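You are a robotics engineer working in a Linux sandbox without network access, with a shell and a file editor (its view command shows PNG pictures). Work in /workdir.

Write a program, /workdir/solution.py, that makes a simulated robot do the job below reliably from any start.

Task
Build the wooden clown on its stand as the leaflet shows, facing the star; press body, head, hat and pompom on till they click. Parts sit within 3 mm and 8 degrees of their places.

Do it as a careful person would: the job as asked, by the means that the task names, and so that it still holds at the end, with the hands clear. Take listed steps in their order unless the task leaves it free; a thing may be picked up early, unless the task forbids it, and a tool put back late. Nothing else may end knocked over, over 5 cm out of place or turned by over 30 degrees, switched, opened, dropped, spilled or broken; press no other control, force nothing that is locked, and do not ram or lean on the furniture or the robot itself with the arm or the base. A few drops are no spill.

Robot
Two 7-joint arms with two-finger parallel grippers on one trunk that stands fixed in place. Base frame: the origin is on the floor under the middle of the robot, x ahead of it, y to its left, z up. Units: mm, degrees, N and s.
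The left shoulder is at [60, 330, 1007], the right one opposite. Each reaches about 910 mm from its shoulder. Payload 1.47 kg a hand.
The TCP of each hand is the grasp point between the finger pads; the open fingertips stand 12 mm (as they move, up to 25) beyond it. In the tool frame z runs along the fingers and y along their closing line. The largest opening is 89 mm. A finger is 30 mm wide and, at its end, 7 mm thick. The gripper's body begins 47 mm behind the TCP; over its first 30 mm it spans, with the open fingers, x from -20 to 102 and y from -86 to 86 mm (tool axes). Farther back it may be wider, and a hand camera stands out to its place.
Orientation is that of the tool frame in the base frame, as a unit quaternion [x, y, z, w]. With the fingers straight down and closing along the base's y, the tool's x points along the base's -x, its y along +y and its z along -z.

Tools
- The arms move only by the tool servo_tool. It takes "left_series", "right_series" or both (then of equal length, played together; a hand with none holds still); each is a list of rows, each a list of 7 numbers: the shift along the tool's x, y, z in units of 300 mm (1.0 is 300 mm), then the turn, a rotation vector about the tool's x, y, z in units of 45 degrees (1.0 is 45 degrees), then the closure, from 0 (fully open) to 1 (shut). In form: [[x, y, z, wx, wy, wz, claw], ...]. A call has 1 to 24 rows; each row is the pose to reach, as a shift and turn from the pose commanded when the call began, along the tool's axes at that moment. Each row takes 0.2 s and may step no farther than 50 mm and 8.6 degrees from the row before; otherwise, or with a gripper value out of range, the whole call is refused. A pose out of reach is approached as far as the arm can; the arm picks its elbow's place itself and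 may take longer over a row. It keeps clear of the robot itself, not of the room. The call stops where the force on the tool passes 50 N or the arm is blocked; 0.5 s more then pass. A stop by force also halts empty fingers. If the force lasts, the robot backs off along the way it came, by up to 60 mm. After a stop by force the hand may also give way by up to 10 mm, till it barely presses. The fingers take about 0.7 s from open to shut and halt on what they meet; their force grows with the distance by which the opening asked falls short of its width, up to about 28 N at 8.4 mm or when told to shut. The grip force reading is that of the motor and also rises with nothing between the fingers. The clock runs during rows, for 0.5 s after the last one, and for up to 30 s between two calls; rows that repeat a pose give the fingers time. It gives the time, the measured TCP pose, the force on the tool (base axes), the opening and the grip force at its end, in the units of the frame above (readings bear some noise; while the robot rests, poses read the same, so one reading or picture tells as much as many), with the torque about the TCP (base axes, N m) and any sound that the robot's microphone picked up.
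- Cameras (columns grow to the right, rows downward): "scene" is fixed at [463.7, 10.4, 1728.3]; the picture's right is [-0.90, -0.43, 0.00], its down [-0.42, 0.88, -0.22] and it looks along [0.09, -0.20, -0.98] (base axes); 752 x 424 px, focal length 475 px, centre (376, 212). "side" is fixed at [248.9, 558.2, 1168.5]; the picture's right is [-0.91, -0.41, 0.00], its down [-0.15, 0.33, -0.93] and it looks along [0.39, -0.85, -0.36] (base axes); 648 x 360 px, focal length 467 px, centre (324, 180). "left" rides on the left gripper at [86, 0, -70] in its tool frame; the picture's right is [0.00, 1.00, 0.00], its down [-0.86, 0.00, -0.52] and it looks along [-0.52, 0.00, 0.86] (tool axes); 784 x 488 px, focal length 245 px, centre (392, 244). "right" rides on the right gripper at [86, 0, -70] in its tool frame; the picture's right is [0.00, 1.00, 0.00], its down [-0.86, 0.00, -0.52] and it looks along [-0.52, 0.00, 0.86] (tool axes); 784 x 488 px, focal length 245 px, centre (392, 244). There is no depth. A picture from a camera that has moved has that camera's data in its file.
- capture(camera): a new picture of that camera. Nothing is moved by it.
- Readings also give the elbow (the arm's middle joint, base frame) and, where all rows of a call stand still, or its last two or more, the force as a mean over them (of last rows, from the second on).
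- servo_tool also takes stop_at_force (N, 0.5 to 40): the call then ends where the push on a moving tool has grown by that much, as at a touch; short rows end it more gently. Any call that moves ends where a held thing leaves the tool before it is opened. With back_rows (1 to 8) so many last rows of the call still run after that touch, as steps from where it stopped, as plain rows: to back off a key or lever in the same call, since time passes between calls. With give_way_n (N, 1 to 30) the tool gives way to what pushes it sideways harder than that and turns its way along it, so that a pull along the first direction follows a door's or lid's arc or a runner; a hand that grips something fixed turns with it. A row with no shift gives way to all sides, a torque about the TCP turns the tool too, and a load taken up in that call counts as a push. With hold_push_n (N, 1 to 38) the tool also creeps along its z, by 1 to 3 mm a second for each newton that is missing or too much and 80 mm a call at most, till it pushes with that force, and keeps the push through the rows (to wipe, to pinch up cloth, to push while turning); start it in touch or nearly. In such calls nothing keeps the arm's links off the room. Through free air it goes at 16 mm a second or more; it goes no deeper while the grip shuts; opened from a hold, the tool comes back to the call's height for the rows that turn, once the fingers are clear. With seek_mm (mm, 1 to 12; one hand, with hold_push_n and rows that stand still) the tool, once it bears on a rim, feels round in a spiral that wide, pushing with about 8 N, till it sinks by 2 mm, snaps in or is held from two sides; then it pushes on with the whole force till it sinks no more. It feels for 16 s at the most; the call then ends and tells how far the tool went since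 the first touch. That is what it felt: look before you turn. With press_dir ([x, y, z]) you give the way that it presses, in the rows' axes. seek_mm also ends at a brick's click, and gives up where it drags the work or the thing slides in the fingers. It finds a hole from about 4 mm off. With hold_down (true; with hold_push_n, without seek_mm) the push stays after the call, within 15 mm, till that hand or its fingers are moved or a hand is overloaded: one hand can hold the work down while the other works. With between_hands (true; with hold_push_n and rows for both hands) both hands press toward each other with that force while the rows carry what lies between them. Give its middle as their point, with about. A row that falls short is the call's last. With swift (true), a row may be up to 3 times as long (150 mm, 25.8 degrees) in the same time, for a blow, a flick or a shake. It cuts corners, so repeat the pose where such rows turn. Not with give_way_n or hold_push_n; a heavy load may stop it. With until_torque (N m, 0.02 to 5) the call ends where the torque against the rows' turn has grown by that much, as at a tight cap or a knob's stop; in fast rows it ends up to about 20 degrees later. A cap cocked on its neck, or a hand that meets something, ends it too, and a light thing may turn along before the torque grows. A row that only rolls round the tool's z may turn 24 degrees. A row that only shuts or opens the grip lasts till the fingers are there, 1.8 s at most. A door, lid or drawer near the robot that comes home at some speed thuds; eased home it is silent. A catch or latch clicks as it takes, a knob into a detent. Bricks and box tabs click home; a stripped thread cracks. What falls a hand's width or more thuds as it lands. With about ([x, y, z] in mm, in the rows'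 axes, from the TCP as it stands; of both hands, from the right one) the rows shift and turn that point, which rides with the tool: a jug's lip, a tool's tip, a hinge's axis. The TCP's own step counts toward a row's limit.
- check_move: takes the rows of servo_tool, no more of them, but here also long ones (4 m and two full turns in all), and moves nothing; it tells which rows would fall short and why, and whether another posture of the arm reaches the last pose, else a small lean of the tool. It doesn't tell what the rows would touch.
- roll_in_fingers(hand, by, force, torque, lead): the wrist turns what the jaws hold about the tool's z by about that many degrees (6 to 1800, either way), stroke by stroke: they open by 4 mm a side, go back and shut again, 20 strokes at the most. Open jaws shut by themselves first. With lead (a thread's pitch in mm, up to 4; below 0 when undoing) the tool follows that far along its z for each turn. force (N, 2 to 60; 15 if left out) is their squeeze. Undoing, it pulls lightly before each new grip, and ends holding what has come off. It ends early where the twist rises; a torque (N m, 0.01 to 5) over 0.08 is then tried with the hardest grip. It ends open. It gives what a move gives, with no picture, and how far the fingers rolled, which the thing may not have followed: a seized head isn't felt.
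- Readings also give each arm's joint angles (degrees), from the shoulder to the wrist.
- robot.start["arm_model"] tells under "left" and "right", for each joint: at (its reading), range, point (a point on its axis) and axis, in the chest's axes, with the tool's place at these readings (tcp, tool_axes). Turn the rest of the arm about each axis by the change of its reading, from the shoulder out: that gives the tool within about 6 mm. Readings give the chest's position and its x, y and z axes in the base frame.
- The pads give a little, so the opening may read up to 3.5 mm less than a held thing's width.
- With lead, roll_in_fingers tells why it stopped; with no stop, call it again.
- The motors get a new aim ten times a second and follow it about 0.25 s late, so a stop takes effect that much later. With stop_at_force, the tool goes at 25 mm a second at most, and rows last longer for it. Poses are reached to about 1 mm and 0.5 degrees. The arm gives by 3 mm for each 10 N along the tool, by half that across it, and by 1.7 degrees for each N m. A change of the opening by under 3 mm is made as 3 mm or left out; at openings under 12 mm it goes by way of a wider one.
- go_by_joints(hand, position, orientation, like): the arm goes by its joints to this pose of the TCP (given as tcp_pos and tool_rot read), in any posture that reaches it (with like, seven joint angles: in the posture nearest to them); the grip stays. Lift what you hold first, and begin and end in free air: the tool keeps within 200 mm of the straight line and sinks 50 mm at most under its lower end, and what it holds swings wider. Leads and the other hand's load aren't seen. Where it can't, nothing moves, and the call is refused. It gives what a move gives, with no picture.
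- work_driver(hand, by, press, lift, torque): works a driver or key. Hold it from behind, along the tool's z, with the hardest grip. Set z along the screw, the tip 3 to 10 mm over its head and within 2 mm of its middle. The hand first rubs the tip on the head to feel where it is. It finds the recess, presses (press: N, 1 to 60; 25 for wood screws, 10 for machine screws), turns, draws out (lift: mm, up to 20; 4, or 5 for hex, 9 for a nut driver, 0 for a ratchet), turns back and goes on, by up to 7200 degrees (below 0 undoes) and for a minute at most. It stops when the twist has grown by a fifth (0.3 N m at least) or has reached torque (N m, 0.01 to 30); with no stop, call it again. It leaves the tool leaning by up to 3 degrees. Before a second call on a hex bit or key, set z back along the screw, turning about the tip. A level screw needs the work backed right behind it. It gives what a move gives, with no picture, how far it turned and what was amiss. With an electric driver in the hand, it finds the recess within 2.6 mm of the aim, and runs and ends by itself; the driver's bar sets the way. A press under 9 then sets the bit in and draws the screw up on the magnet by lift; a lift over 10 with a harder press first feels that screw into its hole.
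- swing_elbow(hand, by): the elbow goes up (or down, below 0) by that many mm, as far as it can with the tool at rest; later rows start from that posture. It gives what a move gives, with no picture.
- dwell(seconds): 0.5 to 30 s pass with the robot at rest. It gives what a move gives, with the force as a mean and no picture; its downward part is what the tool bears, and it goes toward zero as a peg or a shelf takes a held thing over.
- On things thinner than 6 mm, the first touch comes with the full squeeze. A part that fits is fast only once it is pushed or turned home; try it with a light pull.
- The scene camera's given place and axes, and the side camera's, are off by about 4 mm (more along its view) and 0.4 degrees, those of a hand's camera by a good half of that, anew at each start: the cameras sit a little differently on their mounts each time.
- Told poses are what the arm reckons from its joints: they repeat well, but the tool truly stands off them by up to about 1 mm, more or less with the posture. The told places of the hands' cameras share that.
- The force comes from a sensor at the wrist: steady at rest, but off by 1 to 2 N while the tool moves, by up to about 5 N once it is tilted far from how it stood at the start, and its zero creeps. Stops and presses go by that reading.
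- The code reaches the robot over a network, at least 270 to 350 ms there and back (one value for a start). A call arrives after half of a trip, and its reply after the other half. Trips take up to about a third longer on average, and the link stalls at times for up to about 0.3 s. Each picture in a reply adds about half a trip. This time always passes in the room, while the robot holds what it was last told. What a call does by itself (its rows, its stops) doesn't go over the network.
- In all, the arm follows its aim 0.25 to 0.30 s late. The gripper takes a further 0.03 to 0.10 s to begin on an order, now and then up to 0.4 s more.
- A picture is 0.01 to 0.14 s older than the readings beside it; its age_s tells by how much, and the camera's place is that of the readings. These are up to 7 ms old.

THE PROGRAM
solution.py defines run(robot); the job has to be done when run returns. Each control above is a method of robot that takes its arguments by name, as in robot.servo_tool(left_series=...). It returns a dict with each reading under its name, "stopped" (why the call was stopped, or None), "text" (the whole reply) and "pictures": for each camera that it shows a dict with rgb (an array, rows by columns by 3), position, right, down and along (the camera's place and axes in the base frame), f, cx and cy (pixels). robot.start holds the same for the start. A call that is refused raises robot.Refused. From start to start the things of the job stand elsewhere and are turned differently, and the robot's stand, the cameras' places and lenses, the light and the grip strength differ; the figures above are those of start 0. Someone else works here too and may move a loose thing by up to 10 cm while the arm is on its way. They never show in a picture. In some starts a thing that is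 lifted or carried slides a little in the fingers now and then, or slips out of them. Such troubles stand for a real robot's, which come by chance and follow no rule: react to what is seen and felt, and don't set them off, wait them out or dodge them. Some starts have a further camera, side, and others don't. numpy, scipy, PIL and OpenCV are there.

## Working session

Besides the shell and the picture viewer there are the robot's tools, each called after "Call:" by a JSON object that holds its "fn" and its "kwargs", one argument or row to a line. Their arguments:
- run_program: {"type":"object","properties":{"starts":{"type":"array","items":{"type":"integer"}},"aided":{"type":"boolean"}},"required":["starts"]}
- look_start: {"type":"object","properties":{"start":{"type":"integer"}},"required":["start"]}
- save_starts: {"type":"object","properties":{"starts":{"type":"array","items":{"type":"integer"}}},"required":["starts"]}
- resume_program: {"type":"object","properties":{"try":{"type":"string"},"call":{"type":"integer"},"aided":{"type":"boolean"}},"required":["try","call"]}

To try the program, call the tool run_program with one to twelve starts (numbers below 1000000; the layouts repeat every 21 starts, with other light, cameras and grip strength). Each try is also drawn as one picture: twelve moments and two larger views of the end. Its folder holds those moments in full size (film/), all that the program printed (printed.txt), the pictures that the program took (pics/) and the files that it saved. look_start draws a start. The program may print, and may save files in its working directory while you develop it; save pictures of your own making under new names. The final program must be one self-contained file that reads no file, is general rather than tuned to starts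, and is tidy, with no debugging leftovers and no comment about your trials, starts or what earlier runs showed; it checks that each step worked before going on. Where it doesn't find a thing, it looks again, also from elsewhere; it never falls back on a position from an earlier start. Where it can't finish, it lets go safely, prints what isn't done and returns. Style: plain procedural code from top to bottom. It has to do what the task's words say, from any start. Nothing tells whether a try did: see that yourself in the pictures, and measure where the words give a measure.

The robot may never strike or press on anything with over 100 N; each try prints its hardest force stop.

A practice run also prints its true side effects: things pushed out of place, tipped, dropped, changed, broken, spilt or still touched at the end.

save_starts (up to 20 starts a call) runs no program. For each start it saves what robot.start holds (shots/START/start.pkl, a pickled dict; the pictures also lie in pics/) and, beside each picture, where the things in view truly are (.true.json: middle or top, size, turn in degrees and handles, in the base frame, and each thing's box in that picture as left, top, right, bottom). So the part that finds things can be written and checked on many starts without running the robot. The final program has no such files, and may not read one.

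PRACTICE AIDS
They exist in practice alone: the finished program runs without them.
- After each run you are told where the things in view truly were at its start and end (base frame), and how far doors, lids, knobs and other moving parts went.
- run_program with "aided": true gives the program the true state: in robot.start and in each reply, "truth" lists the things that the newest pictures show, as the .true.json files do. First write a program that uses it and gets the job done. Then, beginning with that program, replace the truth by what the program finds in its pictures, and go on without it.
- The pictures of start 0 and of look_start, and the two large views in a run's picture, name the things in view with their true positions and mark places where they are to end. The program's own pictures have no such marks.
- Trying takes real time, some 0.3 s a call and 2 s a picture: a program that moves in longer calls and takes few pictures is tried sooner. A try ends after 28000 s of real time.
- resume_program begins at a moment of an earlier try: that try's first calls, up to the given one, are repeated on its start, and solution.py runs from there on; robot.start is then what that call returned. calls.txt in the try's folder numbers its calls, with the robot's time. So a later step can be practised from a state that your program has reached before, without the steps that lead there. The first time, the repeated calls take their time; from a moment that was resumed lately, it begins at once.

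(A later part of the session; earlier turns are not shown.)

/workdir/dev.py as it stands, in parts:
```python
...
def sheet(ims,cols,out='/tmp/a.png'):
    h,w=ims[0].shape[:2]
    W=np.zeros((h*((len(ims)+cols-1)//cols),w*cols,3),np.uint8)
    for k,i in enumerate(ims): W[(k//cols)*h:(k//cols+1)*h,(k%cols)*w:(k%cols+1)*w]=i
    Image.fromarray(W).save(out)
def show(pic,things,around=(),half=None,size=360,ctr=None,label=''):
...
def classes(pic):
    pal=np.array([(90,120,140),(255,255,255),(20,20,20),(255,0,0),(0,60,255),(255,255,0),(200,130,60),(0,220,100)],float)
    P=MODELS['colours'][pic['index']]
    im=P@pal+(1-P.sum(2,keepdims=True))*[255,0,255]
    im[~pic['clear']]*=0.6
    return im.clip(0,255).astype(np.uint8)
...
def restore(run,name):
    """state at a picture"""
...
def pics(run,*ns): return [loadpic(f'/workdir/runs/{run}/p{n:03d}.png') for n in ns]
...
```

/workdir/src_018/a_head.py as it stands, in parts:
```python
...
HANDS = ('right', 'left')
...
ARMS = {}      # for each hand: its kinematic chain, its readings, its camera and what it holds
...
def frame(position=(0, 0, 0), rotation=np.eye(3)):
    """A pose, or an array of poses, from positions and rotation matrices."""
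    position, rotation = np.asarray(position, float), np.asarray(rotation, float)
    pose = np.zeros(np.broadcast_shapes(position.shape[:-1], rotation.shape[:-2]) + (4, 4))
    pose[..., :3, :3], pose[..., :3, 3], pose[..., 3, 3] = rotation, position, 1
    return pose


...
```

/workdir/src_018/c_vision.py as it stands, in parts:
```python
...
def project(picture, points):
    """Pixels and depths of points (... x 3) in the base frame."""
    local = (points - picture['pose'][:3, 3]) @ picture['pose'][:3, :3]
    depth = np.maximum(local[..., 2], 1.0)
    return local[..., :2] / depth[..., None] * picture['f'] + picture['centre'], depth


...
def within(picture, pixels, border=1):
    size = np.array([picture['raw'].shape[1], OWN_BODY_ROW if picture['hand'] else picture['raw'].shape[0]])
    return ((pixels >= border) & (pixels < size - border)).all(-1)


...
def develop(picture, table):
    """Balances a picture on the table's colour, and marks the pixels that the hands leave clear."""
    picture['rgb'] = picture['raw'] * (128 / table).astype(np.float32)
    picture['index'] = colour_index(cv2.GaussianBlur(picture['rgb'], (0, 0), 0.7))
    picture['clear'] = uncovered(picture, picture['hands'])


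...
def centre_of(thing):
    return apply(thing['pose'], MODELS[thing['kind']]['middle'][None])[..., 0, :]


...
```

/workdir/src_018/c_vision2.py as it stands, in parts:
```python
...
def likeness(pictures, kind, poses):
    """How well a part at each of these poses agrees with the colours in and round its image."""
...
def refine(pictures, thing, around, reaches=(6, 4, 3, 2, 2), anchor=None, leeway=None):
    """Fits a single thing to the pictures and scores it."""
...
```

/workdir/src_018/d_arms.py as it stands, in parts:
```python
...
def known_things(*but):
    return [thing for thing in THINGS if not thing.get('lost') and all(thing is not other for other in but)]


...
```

```bash
cd /workdir && sed -n '/^def free_gaps/,/^def travel/p' src/d_arms.py
```

```text
def free_gaps(hand, joints, obstacles, other_joints=None):
    """How far an arm, its hand and its load stay from everything, the other arm included."""
    arm, other = ARMS[hand], ARMS[OTHER[hand]]
    other_joints = other['joints'] if other_joints is None else other_joints
    other_pose, other_balls = link_balls(OTHER[hand], other_joints)
    beside = [obstacles, apply(other_pose[0], hand_points(other['opening']))]
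    if other['load'] is not None:
        beside.append(apply(other_pose[0] @ other['grip'], MODELS[other['load']['kind']]['points'][::4]))
    beside = np.concatenate(beside)
    poses = forward(hand, joints)[0]
    corners = np.concatenate([piece['corners'] for piece in hand_pieces(arm['opening'])])
    gaps = np.minimum(arm_gaps(hand, joints, beside, other_joints), hand_gap(poses, arm['opening'], beside, 40, True))
    if arm['load'] is not None:
        model = MODELS[arm['load']['kind']]
        corners = np.concatenate([corners, apply(arm['grip'], model['hull'][thin_out(model['hull'], 8)])])
        for i, local in enumerate(apply(invert(poses @ arm['grip']), beside)):
            near = local[length(local - model['middle']) < model['radius'] + 30]
            gaps[i] = (distance_to(model['core'], near) - 3).min(initial=gaps[i])
    corners = apply(poses, corners)
    gaps = np.minimum(gaps, (length(corners[:, :, None] - other_balls[0]) - LINK_RADII).min((1, 2)))
    return np.minimum(gaps, room_gap(corners).min(1))


def all_obstacles():
    return np.concatenate([points_of(standing_things(), 6), ROOM['clutter']])


def leg_is_free(hand, start, end, obstacles):
    """Whether the straight way between two postures keeps clear, with the hand ahead and a load over the table."""
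    arm = ARMS[hand]
    way = np.linspace(start, end, int(np.abs(end - start).max() / 3) + 3)
    ahead = forward(hand, way)[0][:, 0, 3]
    if ahead.min() < min(320 if arm['load'] is None else ROOM['front'] + 30, ahead[0], ahead[-1]) - 15:
        return False
    if any(np.abs(way - barred).max(1).min() < min(8, np.abs(start - barred).max()) for barred in arm['barred'][-4:]):
        return False
    ends = free_gaps(hand, way[[0, -1]], obstacles)
    needed = np.min([np.minimum(20, ends[i] - 2 + 0.4 * np.abs(way - way[i]).max(1)) for i in (0, -1)], 0)
    coarse = np.arange(len(way)) % 4 == 2
    return all((free_gaps(hand, way[some], obstacles) >= needed[some]).all() for some in (coarse, ~coarse) if some.any())


def way_out(hand, joints):
    """The end of a short, straight way that takes a hand from a tight spot to where it may safely swing about."""
    obstacles, steps = all_obstacles(), np.arange(8, 73, 8)
    gap = free_gaps(hand, joints[None], obstacles)[0]
    if gap > 17:
        return joints
    pose = forward(hand, joints)[0][0]
    back, inward = -pose[:3, 2], unit((ARMS[hand]['pivots'][0] - pose[:3, 3]) * [1, 1, 0])
    ways = unit(np.r_[[back, UP, back + UP, inward, inward + UP], back + RNG.normal(0, 0.5, (7, 3))])
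    postures, reached = inverse(hand, shifted(pose, ways[:, None] * steps[:, None]), joints, 9)
    gaps = np.where(reached, free_gaps(hand, postures, obstacles), -np.inf).reshape(len(ways), -1)
    worth = np.minimum(gaps, 22) - steps / 16 - np.arange(len(ways))[:, None] / 6
    worth[np.minimum.accumulate(gaps, 1) < min(gap - 1, 8)] = -np.inf
    return postures[worth.argmax()] if worth.max() > gap else joints


def get_clear(hand):
    arm = ARMS[hand]
    posture = way_out(hand, arm['joints'])
    if posture is not arm['joints']:
        glide(hand, forward(hand, posture)[0], 12)


def waypoints(hand, ends, obstacles, count):
    """Free postures for a way between two ends: raised from them, passed lately, and at random towards parking."""
    arm = ARMS[hand]
    poses = forward(hand, ends)[0]
    back = unit(arm['pivots'][0] - poses[:, :3, 3]) * [1, 1, 0]
    raised = [shifted(backed(poses, retreat), rise * UP + draw * back) for rise, draw, retreat in RAISES]
    raised, reached = inverse(hand, np.array(raised), np.tile(ends, (len(RAISES), 1)), 14)
    enough = np.tile(np.minimum(20, free_gaps(hand, ends, obstacles)), len(RAISES))
    raised = raised[reached & (free_gaps(hand, raised, obstacles) >= enough)]
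    strays = ends[0] + RNG.random((count, 1)) * (ends[1] - ends[0])
    strays += RNG.random((count, 1)) * (arm['parked'] - strays) * [1, 1, 1, 1, 0.5, 0.5, 0]
    strays += RNG.normal(0, 1, (count, 7)) * [10, 10, 8, 10, 20, 20, 20]
    others = np.clip([*arm['trail'][-8:], arm['parked'], *strays], JOINT_LOW + 3, JOINT_HIGH - 3)
    others = others[(forward(hand, others)[0][:, 0, 3] > 330) & (free_gaps(hand, others, obstacles) > 25)]
    return np.concatenate([raised, others])


def route(hand, goal, patience):
    """Postures that lead the arm freely to a goal: the shortest way by waypoints, whose legs are checked as needed."""
    ends, obstacles = np.array([ARMS[hand]['joints'], goal]), all_obstacles()
    if leg_is_free(hand, *ends, obstacles):
        return [goal]
    nodes = np.concatenate([ends, waypoints(hand, ends, obstacles, min(patience, 200))])
    costs = length((nodes[:, None] - nodes) * [1, 1, 0.7, 1, 0.4, 0.5, 0.3])
    costs += costs ** 2 / 150 + 15
    risks = 30 * strain(nodes) + 20 * (np.abs(nodes[:, 5] + 13) < 9)      # a straight wrist may flip
    if ARMS[hand]['load'] is not None:       # a load is best carried low, and not over the table's far side
        spots = forward(hand, nodes)[0][:, :3, 3]
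        risks += np.maximum(0, spots[:, 2] - ROOM['top'] - 100) / 10 + np.maximum(0, spots[:, 0] - 690) / 3
    costs += risks + risks[:, None]
    costs[0, 1] = costs[1, 0] = np.inf
    proven = np.zeros(costs.shape, bool)
    for _ in range(patience):
        onward = dijkstra(costs, indices=1, return_predecessors=True)[1]
        if onward[0] < 0:
            break
        way = [0]
        while way[-1] != 1:
            way.append(onward[way[-1]])
        for a, b in sorted(zip(way, way[1:]), key=lambda leg: min(leg)):
            proven[a, b] = proven[b, a] = proven[a, b] or leg_is_free(hand, nodes[a], nodes[b], obstacles)
            if not proven[a, b]:
                costs[[a, b]] += 6 * ~proven[[a, b]]
                costs[a, b] = np.inf
                costs = np.maximum(costs, costs.T)
                break
        else:
            log('route', hand, 'by', way, 'of', len(nodes), 'tries', _)  # DEV
            return list(nodes[way[1:]])
    raise NoWay('no free way for the %s arm' % hand)


def hop_size(hand, start, end, most):
    """The share of a leg that go_by_joints can take at once, with the tool near its straight line."""
    hops = np.ceil(np.abs(end - start).max() / most + 1e-6)
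    while hops < 10:
        spots = forward(hand, np.linspace(start, start + (end - start) / hops, 12))[0][:, :3, 3]
        if (length(spots - np.linspace(spots[0], spots[-1], 12)).max() < 110
                and spots[:, 2].min() > spots[[0, -1], 2].min() - 25):
            break
        hops += 1
    return 1 / hops


def travel(hand, goal, patience=400):
```

```bash
cd /workdir && grep -E "candidate frill" runs/018_start35/log.txt | head -14 | cut -c1-130; cat > /tmp/t1.py <<'E'
from dev import *
run='018_start35'
s=restore(run,'p013')
ps=pics(run,*range(1,13))
for p in ps: develop(p,ARMS[p['hand']]['table']); p['pose']=p['told']@ARMS[p['hand']]['mount']
print({h:ARMS[h]['table'] for h in HANDS})
t=dict(kind='frill',pose=frame((562,-62,740)))
ps.sort(key=lambda p:project(p,centre_of(t))[1]+1000*(not within(p,project(p,centre_of(t))[0],15)))
ims=[show(p,[t],half=30,size=250,label=p['hand']) for p in ps[:6]]+[show(dict(p,rgb=classes(p).astype(np.float32)),[t],half=30,size=250) for p in ps[:6]]
sheet(ims,6)
print(likeness(ps[:7],'frill',t['pose'][None]), refine(ps[:7],t,known_things())['score'],t['support'])
E
./py /tmp/t1.py
```

```text
[99|31]   candidate frill [ 486.3 -467.8  744. ] tilt 0 score 0.75 support 0.23
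[99|31]   candidate frill [ 486.5 -468.   744. ] tilt 0 score 0.82 support 0.22
[99|31]   candidate frill [565.9  56.8 744. ] tilt 0 score 1.10 support 0.71
[99|31]   candidate frill [561.9 -61.3 744. ] tilt 0 score 1.08 support 0.78
[99|32]   candidate frill [ 486.1 -468.5  744. ] tilt 0 score 0.83 support 0.25
[99|32]   candidate frill [ 486.9 -467.6  744. ] tilt 0 score 0.78 support 0.19
[99|32]   candidate frill [ 485.8 -441.9  744. ] tilt 0 score 0.85 support 0.31
[99|32]   candidate frill [566.1  57.  744. ] tilt 0 score 1.07 support 0.69
[99|36]   candidate frill [ 486.5 -467.8  744. ] tilt 0 score 0.86 support 0.26
[99|36]   candidate frill [ 486.7 -467.8  744. ] tilt 0 score 0.80 support 0.23
[99|36]   candidate frill [ 484.6 -437.1  744. ] tilt 0 score 0.69 support 0.29
[99|36]   candidate frill [ 484.8 -436.9  744. ] tilt 0 score 0.68 support 0.32
[99|37]   candidate frill [ 486.1 -468.7  744. ] tilt 0 score 0.85 support 0.25
[99|37]   candidate frill [ 486.6 -467.8  744. ] tilt 0 score 0.82 support 0.22
{'right': array([153.1, 161. , 156.9]), 'left': array([171.66, 179.  , 175.15])}
[0.27] 1.0466200945851472 0.7705273122705498
```

View /tmp/a.png

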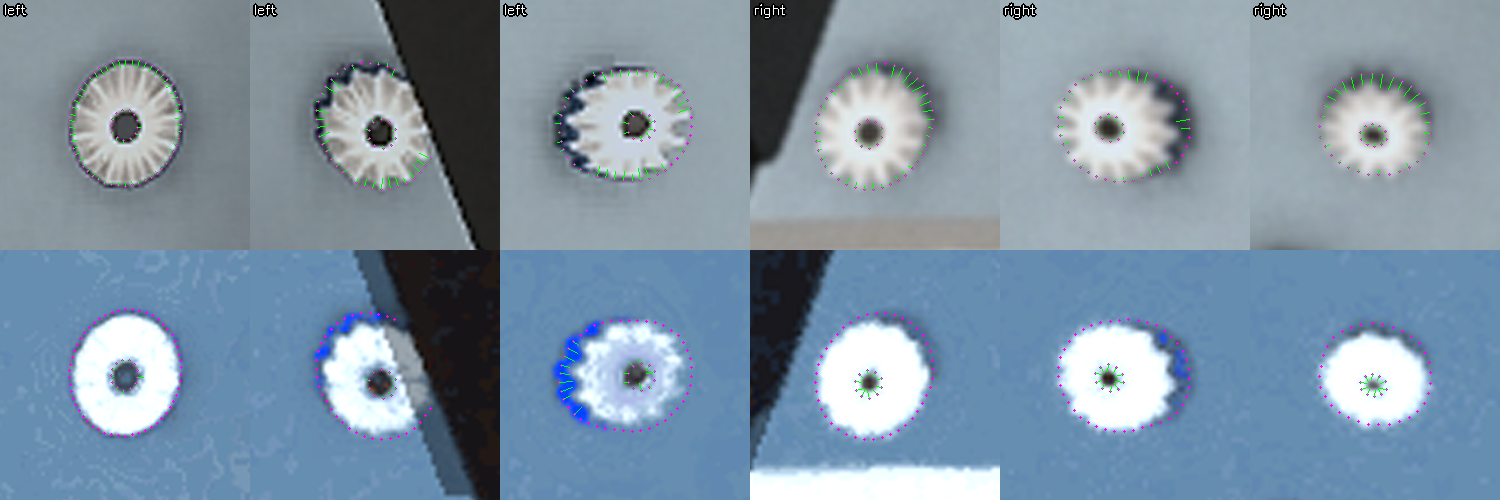

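```bash
cd /workdir && wc -l src/*.py && cat src/a_head.py src/c_vision2.py
```

```text
   112 src/a_head.py
    28 src/a_log.py
    62 src/b_shapes.py
    43 src/b_shapes2.py
    90 src/b_shapes3.py
   300 src/c_vision.py
   264 src/c_vision2.py
   429 src/d_arms.py
   198 src/e_survey.py
   425 src/f_plan.py
   714 src/g_hands.py
   176 src/h_job.py
  2841 total
"""Builds the wooden clown on its stand.

The hand cameras survey the table and calibrate themselves, and a model of every part is fitted
to the pictures.  Each part is then picked up, passed to the other hand or set down again where
the first grip does not suit its place, lined up over its peg while the free hand watches,
lowered by feel, pressed home if it clicks, and checked.

Units are mm, degrees and N.  A pose is a 4 x 4 matrix in the base frame.
"""
import cv2
import numpy as np
from scipy import ndimage
from scipy.sparse.csgraph import dijkstra
from scipy.spatial import ConvexHull, KDTree
from scipy.spatial.transform import Rotation

HANDS = ('right', 'left')
OTHER = {'right': 'left', 'left': 'right'}
FULL_OPENING = 88.9
UP = np.array([0.0, 0.0, 1.0])
RNG = np.random.default_rng(0)

STEPS = dict(      # the leaflet: each part's seats on the stand (x, y, z, turn), how far its peg goes in, and whose it is
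    shoe=dict(seats=((-15, 0, 14.5, 0), (15, 0, 14.5, 0)), entry=59.5, carrier='stand'),
    frill=dict(seats=((-15, 0, 26.8, 0), (15, 0, 26.8, 0)), entry=47.2, carrier='stand'),
    bead=dict(seats=((-15, 0, 35, 0), (15, 0, 35, 0)), entry=39, carrier='stand'),
    body=dict(seats=((0, 0, 59.6, 0),), entry=14.4, carrier='stand'),
    arm=dict(seats=((-19, 0, 98.2, 180), (19, 0, 98.2, 0)), entry=10.4, carrier='body'),
    ruff=dict(seats=((0, 0, 113, 0),), entry=22.5, carrier='body'),
    head=dict(seats=((0, 0, 122.4, 0),), entry=13.2, carrier='body'),
    hair=dict(seats=((0, 0, 162.4, 0),), entry=20, carrier='head'),
    hat=dict(seats=((0, 0, 170.6, 0),), entry=11.8, carrier='head'),
    pompom=dict(seats=((0, 0, 196.6, 0),), entry=7, carrier='hat'),
    balloon=dict(seats=((42, 28, 2, 0),), entry=12, carrier='stand'))
CLICKING = dict(body=(52.8, 8), head=(39.9, 5.8), hat=(25.9, 5), pompom=(16, 0))   # top face and width of the peg on it
LOOSE = ('shoe', 'frill', 'bead', 'ruff', 'hair', 'balloon')
ROUND = ('frill', 'bead', 'ruff', 'hair', 'hat', 'pompom', 'balloon')
TWO_SIDED = ('frill', 'bead', 'ruff', 'hair')

LINK = {}      # the robot, and how many clicks it has heard
ARMS = {}      # for each hand: its kinematic chain, its readings, its camera and what it holds
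ROOM = {}      # table, wall, leaflet and clutter, as surveyed
THINGS = []    # the stand, the rack and the parts, as last seen


# ---------------------------------------------------------------- poses

def frame(position=(0, 0, 0), rotation=np.eye(3)):
    """A pose, or an array of poses, from positions and rotation matrices."""
    position, rotation = np.asarray(position, float), np.asarray(rotation, float)
    pose = np.zeros(np.broadcast_shapes(position.shape[:-1], rotation.shape[:-2]) + (4, 4))
    pose[..., :3, :3], pose[..., :3, 3], pose[..., 3, 3] = rotation, position, 1
    return pose


def turn(axes, *angles):
    """Rotation matrices for successive turns about the moving axes, as in turn('ZY', 90, 45)."""
    angles = np.stack(np.broadcast_arrays(*angles), -1)
    matrices = Rotation.from_euler(axes, angles.reshape(-1, len(axes)), degrees=True).as_matrix()
    return matrices.reshape(angles.shape[:-1] + (3, 3))


def from_vector(vector):
    return Rotation.from_rotvec(vector, degrees=True).as_matrix()


def to_vector(rotation):
    return Rotation.from_matrix(rotation).as_rotvec(degrees=True)


def invert(pose):
    back = np.swapaxes(pose[..., :3, :3], -1, -2)
    return frame(-(back @ pose[..., :3, 3:])[..., 0], back)


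def apply(pose, points):
    """Points (n x 3) carried by a pose, or by each of several poses."""
    return points @ np.swapaxes(pose[..., :3, :3], -1, -2) + pose[..., None, :3, 3]


def shifted(pose, shift):
    return frame(pose[..., :3, 3] + shift, pose[..., :3, :3])


def backed(tools, distance):
    return shifted(tools, -distance * tools[..., :3, 2])


def length(vectors):
    return np.sqrt((np.asarray(vectors) ** 2).sum(-1))


def unit(vectors):
    return vectors / (length(vectors)[..., None] + 1e-12)


def angle_between(a, b):
    return np.degrees(np.arccos(np.clip((unit(a) * unit(b)).sum(-1), -1, 1)))


def swing_between(a, b):
    """The least turn that takes one direction to another."""
    return from_vector(unit(np.cross(a, b)) * angle_between(a, b)[..., None])


def heading(vector):
    return np.degrees(np.arctan2(vector[..., 1], vector[..., 0]))


def aim(azimuth, tilt, roll=0.0):
    """Tool axes with the fingers tilted from straight down towards an azimuth; camera uppermost at no roll."""
    return turn('ZY', azimuth, -np.asarray(tilt)) @ np.diag([1.0, -1.0, -1.0]) @ turn('Z', roll)
# ---------------------------------------------------------------- finding things

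SEARCH_ORDER = ('rack', 'stand', 'balloon', 'body', 'head', 'ruff', 'hair', 'hat', 'shoe', 'shoe', 'arm', 'arm',
                'bead', 'bead', 'frill', 'frill', 'pompom')
SURE = dict(rack=1.3, stand=1.1, balloon=1.4, body=1.35, head=1.3, ruff=1.35, hair=1.45, hat=1.1, shoe=1.45, arm=1.35,
            bead=1.1, frill=1.15, pompom=1.35)       # scores from which a find is beyond doubt
LYING = ('body', 'head', 'arm')
SLABS = ('stand', 'rack')
MAIN_COLOURS = dict(rack=[WOOD], stand=[DARK], balloon=[GREEN], body=[BLUE], head=[WHITE], ruff=[WHITE], hair=[RED],
                    hat=[BLUE, YELLOW, WOOD], shoe=[RED], arm=[YELLOW], bead=[BLUE, YELLOW, WOOD], frill=[WHITE], pompom=[WHITE, DARK])


def likeness(pictures, kind, poses):
    """How well a part at each of these poses agrees with the colours in and round its image."""
    model = MODELS[kind]
    points = apply(poses, model['probes']).astype(np.float32)
    normals = (model['normals'] @ np.swapaxes(poses[:, :3, :3], 1, 2)).astype(np.float32)
    main = MODELS['colours'][:, MAIN_COLOURS[kind]].sum(1)
    inner, inner_count, outer, outer_count = 0, 0.05, 0, 0.05
    for picture in pictures:
        facing = (unit(picture['pose'][:3, 3] - points) * normals).sum(-1)
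        index, seen = index_at(picture, points)
        weight = seen * np.maximum(facing, 0) * model['weights']
        agreement = MODELS['colours'][index, model['colours']]
        if len(MAIN_COLOURS[kind]) > 1:
            agreement = 0.4 * agreement + 0.6 * main[index]
        inner = inner + (weight * (agreement - 0.7 * MODELS['colours'][index, TABLE])).sum(1)
        inner_count = inner_count + weight.sum(1)
        index, seen = index_at(picture, points + (3 + 4 * (kind in SLABS)) * normals)
        weight = seen * (np.abs(facing) < 0.3) * model['weights']
        outer = outer + (weight * (main[index] - 0.5 * MODELS['colours'][index, TABLE])).sum(1)
        outer_count = outer_count + weight.sum(1)
    middles = apply(poses, model['middle'][None])[:, 0]
    on_table = (middles[:, 0] > ROOM['front'] - 10) & (edge_gap(middles) > 3)
    return np.where(on_table, inner / inner_count - 0.5 * outer / outer_count, -1)


def ground(points):
    """The height at which things rest below some points: on the table, the stand's plate or the rack."""
    height = np.full(points.shape[:-1], ROOM['top'])
    for thing in known_things():
        if thing['kind'] in SLABS:
            size = MODELS[thing['kind']]['pieces'][0]['corners'].max(0)
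            local = (points - thing['pose'][:3, 3]) @ thing['pose'][:3, :2]
            height[(np.abs(local) < size[:2] - 1.5).all(-1)] = ROOM['top'] + size[2]
    return height


def set_on_table(kind, rotations, middles, lifts=0.0, anywhere=False):
    """Poses with these rotations, the part's middle over these spots and its lowest point on the table or ground."""
    model = MODELS[kind]
    poses = frame(middles - rotations @ model['middle'], rotations)
    hull = apply(poses, model['hull'])
    poses[..., 2, 3] += lifts + ((ground(hull) if anywhere else ROOM['top']) - hull[..., 2]).max(-1)
    return poses


def view_past(picture, things, anywhere):
    """A picture without some known things; in a search anywhere, the bare plate and rack count as table."""
    bodies, index = list(picture['hands']), picture['index']
    for thing in things:
        pieces = MODELS[thing['kind']]['pieces']
        if anywhere and thing['kind'] in SLABS:
            bare = MODELS['colours'][index, pieces[0]['colours'][0]] > 0.4
            bare &= ~uncovered(picture, [(pieces[:1], thing['pose'])])
            index, pieces = np.where(bare, colour_index(np.full(3, 128)), index), pieces[1:]
        bodies.append((pieces, thing['pose']))
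    return dict(picture, index=index, clear=uncovered(picture, bodies))


def likely_spots(pictures, kind, height, near, reach, anywhere):
    """Places over the table where the pictures agree on a part's main colours."""
    spots = np.mgrid[ROOM['front']:880:4, ROOM['wall']:280:4, height:height + 1].reshape(3, -1).T
    spots = spots[(length(spots[:, :2] - near[:2]) < reach) & (edge_gap(spots) > 6)]
    spots[:, 2] += (ground(spots) - ROOM['top']) * anywhere
    votes, views = np.zeros(len(spots)), 0.7
    for picture in pictures:
        index, seen = index_at(picture, spots)
        votes, views = votes + seen * MODELS['colours'][index][:, MAIN_COLOURS[kind]].sum(1), views + seen
    votes, found = votes / views, []
    while len(votes) and votes.max() > 0.2 and len(found) < 40:
        around = length(spots - spots[votes.argmax()])
        close = around < MODELS[kind]['radius']
        found.append(np.average(spots[close], 0, votes[close] ** 3))
        votes[(length(spots - found[-1]) < 0.8 * MODELS[kind]['radius']) | (around < 6)] = 0
    return found


def scatter(kind, spot, rests, count):
    """Rotations and middles of a part resting anyhow near a spot."""
    return (turn('Z', RNG.uniform(0, 360, count)) @ rests[RNG.integers(len(rests), size=count)],
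            spot + RNG.normal(0, 0.15 * MODELS[kind]['radius'], (count, 3)))


def anneal(pictures, kind, spot, rests, anywhere):
    """The pose near a spot that best agrees with the pictures: one of rest, unless the part may be leaning."""
    model, leaning = MODELS[kind], anywhere or kind in ('arm', 'balloon')
    count = 150 if len(rests) > 1 else 80
    rotations, middles = scatter(kind, spot, rests, count)
    lifts = np.full(count, 2.0 * (kind == 'balloon'))
    for scale in np.geomspace(1, 0.1, 12 if len(rests) > 1 else 8):
        poses = set_on_table(kind, rotations, middles, lifts, anywhere)
        scores = likeness(pictures, kind, poses)
        best = np.argsort(-scores)[np.arange(count) % max(2, int(count * 0.2 * scale))]
        fresh = np.arange(count) >= 2
        free = (RNG.random(count) < 0.4) * fresh * leaning
        swings = RNG.normal(0, 20 * scale, (count, 3)) * np.c_[free, free, fresh]
        swings[:, 2] += 180 * fresh * (RNG.random(count) < 0.1)
        rotations = from_vector(swings * [1, 1, 0]) @ turn('Z', swings[:, 2]) @ rotations[best]
        middles = middles[best] + RNG.normal(0, (2 + 0.12 * model['radius']) * scale, (count, 3)) * fresh[:, None]
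        lifts = np.maximum(0, lifts[best] + RNG.normal(0, 4 * scale, count) * free)
    return poses[scores.argmax()], scores.max()


def clearance(thing):
    """How high a thing's lowest point is over the ground."""
    hull = apply(thing['pose'], MODELS[thing['kind']]['hull'])
    return (hull[:, 2] - (ROOM['top'] if thing['kind'] in SLABS else ground(hull))).min()


def leeway_at_rest(thing):
    """A thing that stands flat on the ground is kept so; any other may lie anyhow."""
    standing = abs(thing['pose'][2, 2]) > 0.9999 and abs(clearance(thing)) < 1.5
    return (np.eye(3), (5, 5, 0.2), (0.05, 0.05, 15)) if standing else (np.eye(3), (5, 5, 2), (10, 10, 15))


def spin_to_marks(pictures, thing, around):
    """Turns a head or an arm about its axis if its marks agree far better with the pictures then; tells if so.

    The thing gets 'marked', how clearly the marks were seen where they belong.
    """
    model, (colour, axis) = MODELS[thing['kind']], SPINS[thing['kind']]
    angles = (np.arange(0, 360, 6.0) + 180) % 360 - 180
    poses = thing['pose'] @ axis @ frame(rotation=turn('Z', angles)) @ invert(axis)
    points, facings = apply(poses, model['marks']), model['facings'] @ np.swapaxes(poses[:, :3, :3], 1, 2)
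    plain = [piece for piece in model['pieces'] if colour not in piece['colours']]
    votes = np.zeros(len(angles))
    for picture in pictures:
        eye = picture['pose'][:3, 3]
        index, seen = index_at(picture, points)
        weights = seen * np.maximum(0, (unit(eye - points) * facings).sum(-1))
        shown = np.nonzero(weights)
        if len(shown[0]):
            bodies = bodies_in(picture, around) + [(plain, thing['pose'])]
            depth, met = first_hits(eye, unit(points[shown] - eye), bodies)
            alike = np.array([piece is not None and colour in piece['colours'] for piece in met])
            weights[shown] *= (depth > length(points[shown] - eye) - 1.5) & ~alike
            closeness = min(1, 160 / length(centre_of(thing) - eye))
            votes += 5 * closeness * (weights * (MODELS['colours'][index, colour] - 0.35)).mean(1)
    best = (votes - np.abs(angles) / 1000).argmax()
    best = best * (votes[best] > votes[0] + 0.25)
    if best: log('  spin', thing['kind'], 'by %.0f votes %.2f against %.2f' % (angles[best], votes[best], votes[0]))  # DEV
    DEV['votes'] = votes  # DEV
    thing.update(pose=poses[best], marked=votes[best])
    return best > 0


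def turn_to_tufts(pictures, thing, around, margin):
    """Turns the pompom about its middle if its tufts, bald cap and hole agree better with the pictures; tells if so."""
    axis, count = thing['pose'][:3, 2], 700
    middle = thing['pose'][:3, 3] + 7.5 * axis
    heights = np.linspace(-1, 1, count)
    ways = np.r_[[axis], turn('ZY', 137.5 * np.arange(count), np.degrees(np.arccos(heights)))[:, :, 2]]
    tufted = np.interp(ways @ ways.T, (-0.85, -0.72, -0.45, -0.1), (0, -1, -1, 1))
    votes = np.zeros(len(ways))
    for picture in pictures:
        eye, points = picture['pose'][:3, 3], middle + 8.2 * ways
        scale = picture['f'] / project(picture, middle)[1]
        facing = (unit(eye - points) * ways).sum(1)
        seen = index_at(picture, points)[1] & (facing > 0.15)
        seen &= first_hits(eye, unit(points - eye), bodies_in(picture, around))[0] > length(points - eye)
        if (seen & (facing > 0.4)).sum() < 25:
            continue
        grey = np.log(picture['rgb'].mean(2) + 10)
        blurs = [cv2.GaussianBlur(grey, (0, 0), size * scale) for size in (0.5, 1.0, 2.6)]
        speckle = cv2.GaussianBlur(np.abs(grey - blurs[0]), (0, 0), 0.6 * scale)
        column, row = np.where(seen[:, None], project(picture, points)[0], 0).astype(int).T
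        weights = seen * np.clip(facing - 0.35, 0, 0.4)
        speckle = np.log(speckle[row, column] + 1e-3)
        speckle = np.clip(speckle - np.percentile(speckle[weights > 0], 75) + 0.55, -0.5, 0.5)
        closeness = min(1, scale / 2) ** 2
        votes += closeness * tufted @ (weights * speckle) / 15
        column, row = np.where(seen[:, None], project(picture, middle + 7.2 * ways)[0], 0).astype(int).T
        pitted = seen * np.minimum(facing, 0.6) * np.clip(((blurs[2] - blurs[1])[row, column] - 0.12) * 8, -1.2, 2)
        votes += closeness * pitted[(ways @ ways.T).argmin(1)]
    best = votes.argmax() * (votes.max() > 2 * max(votes[0], 0) + margin)
    if best: log('  tufts by %.0f votes %.2f against %.2f' % (angle_between(axis, ways[best]), votes[best], votes[0]))  # DEV
    DEV['votes'] = votes, ways  # DEV
    thing['pose'] = frame(middle, swing_between(axis, ways[best])) @ shifted(thing['pose'], -middle)
    return best > 0


def refine(pictures, thing, around, reaches=(6, 4, 3, 2, 2), anchor=None, leeway=None):
    """Fits a single thing to the pictures and scores it."""
    fit(pictures, [thing], [leeway or leeway_at_rest(thing)], around, reaches, anchor)
    if thing['kind'] in SPINS and spin_to_marks(pictures, thing, around):
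        fit(pictures, [thing], [leeway or leeway_at_rest(thing)], around, reaches, anchor)
    thing['score'] = likeness(pictures, thing['kind'], thing['pose'][None])[0] + thing['support']
    return thing


def best_spin(pictures, thing, around, rests):
    """Tries turns about a thing's middle that mainly move its small features, and keeps the best fit."""
    kind, angles = thing['kind'], np.arange(0, 360, 8.0)
    for _ in range(2 if len(rests) > 1 else int(kind in (*SLABS, 'shoe'))):
        axes = thing['pose'][:3, :3]
        spins = [turn('Z', [180]) @ axes]
        if len(rests) > 1:
            spins += [axes @ turn(axis, angles) @ turn('Y', flip) for axis in 'XZ' for flip in (0, 180)]
            spins += [scatter(kind, 0, rests, 500)[0]]
        spins = np.concatenate(spins)
        spins = spins[angle_between(spins[:, :, 1], axes[:, 1]) > 15]
        poses = frame(centre_of(thing) - spins @ MODELS[kind]['middle'], spins)
        rival = refine(pictures, dict(kind=kind, pose=poses[likeness(pictures, kind, poses).argmax()]), around)
        if rival['score'] < thing['score']:
            break
        thing = rival
    return thing


def settle(pictures, thing, around):
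    """Lays a find flat on the ground if it nearly lies so.  A shoe's outline tells which way up it is."""
    kind, axes = thing['kind'], thing['pose'][:3, :3]
    if abs(axes[2, 2]) < 0.94 or kind in ('arm', 'balloon'):
        return thing
    flats = []
    for over in (0, 180)[:1 + (kind == 'shoe')]:
        turned = axes @ turn('Y', over)
        up = np.sign(turned[2, 2]) * UP
        turned = swing_between(turned[:, 2], up) @ turned
        flat = dict(kind=kind, pose=set_on_table(kind, turned, centre_of(thing), anywhere=True))
        flats.append(refine(pictures, flat, around))
    flat = max(flats, key=lambda flat: flat['support'] + 0.015 * flat['pose'][2, 2])
    log('  settle', kind, 'tilt %.0f support %.2f score %.2f ->' % (angle_between(axes[:, 2], UP), thing['support'], thing['score']), ['%.0f %.2f %.2f' % (f['pose'][2, 2], f['support'], f['score']) for f in flats])  # DEV
    return flat if flat['support'] > thing['support'] - 0.07 and flat['score'] > thing['score'] - 0.25 else thing


def look_for(pictures, kind, around, near=np.zeros(3), reach=np.inf, anywhere=False, seeds=5):
    """The best find of a part among things already known, or None.  A part that may be anywhere may lie anyhow."""
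    model = MODELS[kind]
    views = [view_past(picture, around, anywhere) for picture in pictures]
    rests = model['rests'] if anywhere or kind in LYING else np.eye(3)[None]
    main = model['probes'][np.isin(model['colours'], MAIN_COLOURS[kind])]
    height = np.percentile(apply(set_on_table(kind, rests, np.zeros(3)), main)[..., 2], 60)
    spots, finds = [], []
    for spot in likely_spots(views, kind, height, near, reach, anywhere):
        close = sorted((view for view in views if within(view, project(view, spot)[0], 15)),
                       key=lambda view: project(view, spot)[1])[:7]
        if close:
            poses = set_on_table(kind, *scatter(kind, spot, rests, 30), anywhere=anywhere)
            spots.append((likeness(close, kind, poses).max(), spot, close))
    spots.sort(key=lambda spot: -spot[0])
    candidates = [(*anneal(close, kind, spot, rests, anywhere), close) for _, spot, close in spots[:seeds]]
    candidates.sort(key=lambda candidate: -candidate[1])
    for pose, score, close in candidates[:4]:
        if score < max(0.15, candidates[0][1] - 0.3):
            break
        thing = refine(close, dict(kind=kind, pose=pose), around)
        if thing['support'] > 0.3:
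            thing = best_spin(close, thing, around, rests)
            thing = settle(close, thing, around) if anywhere else thing
        finds.append(thing)
    for thing in finds: log('  candidate', kind, centre_of(thing), 'tilt %.0f score %.2f support %.2f' % (angle_between(thing['pose'][:3, 2], UP), thing['score'], thing['support']))  # DEV
    return max(finds, key=lambda thing: thing['score'], default=None)
```

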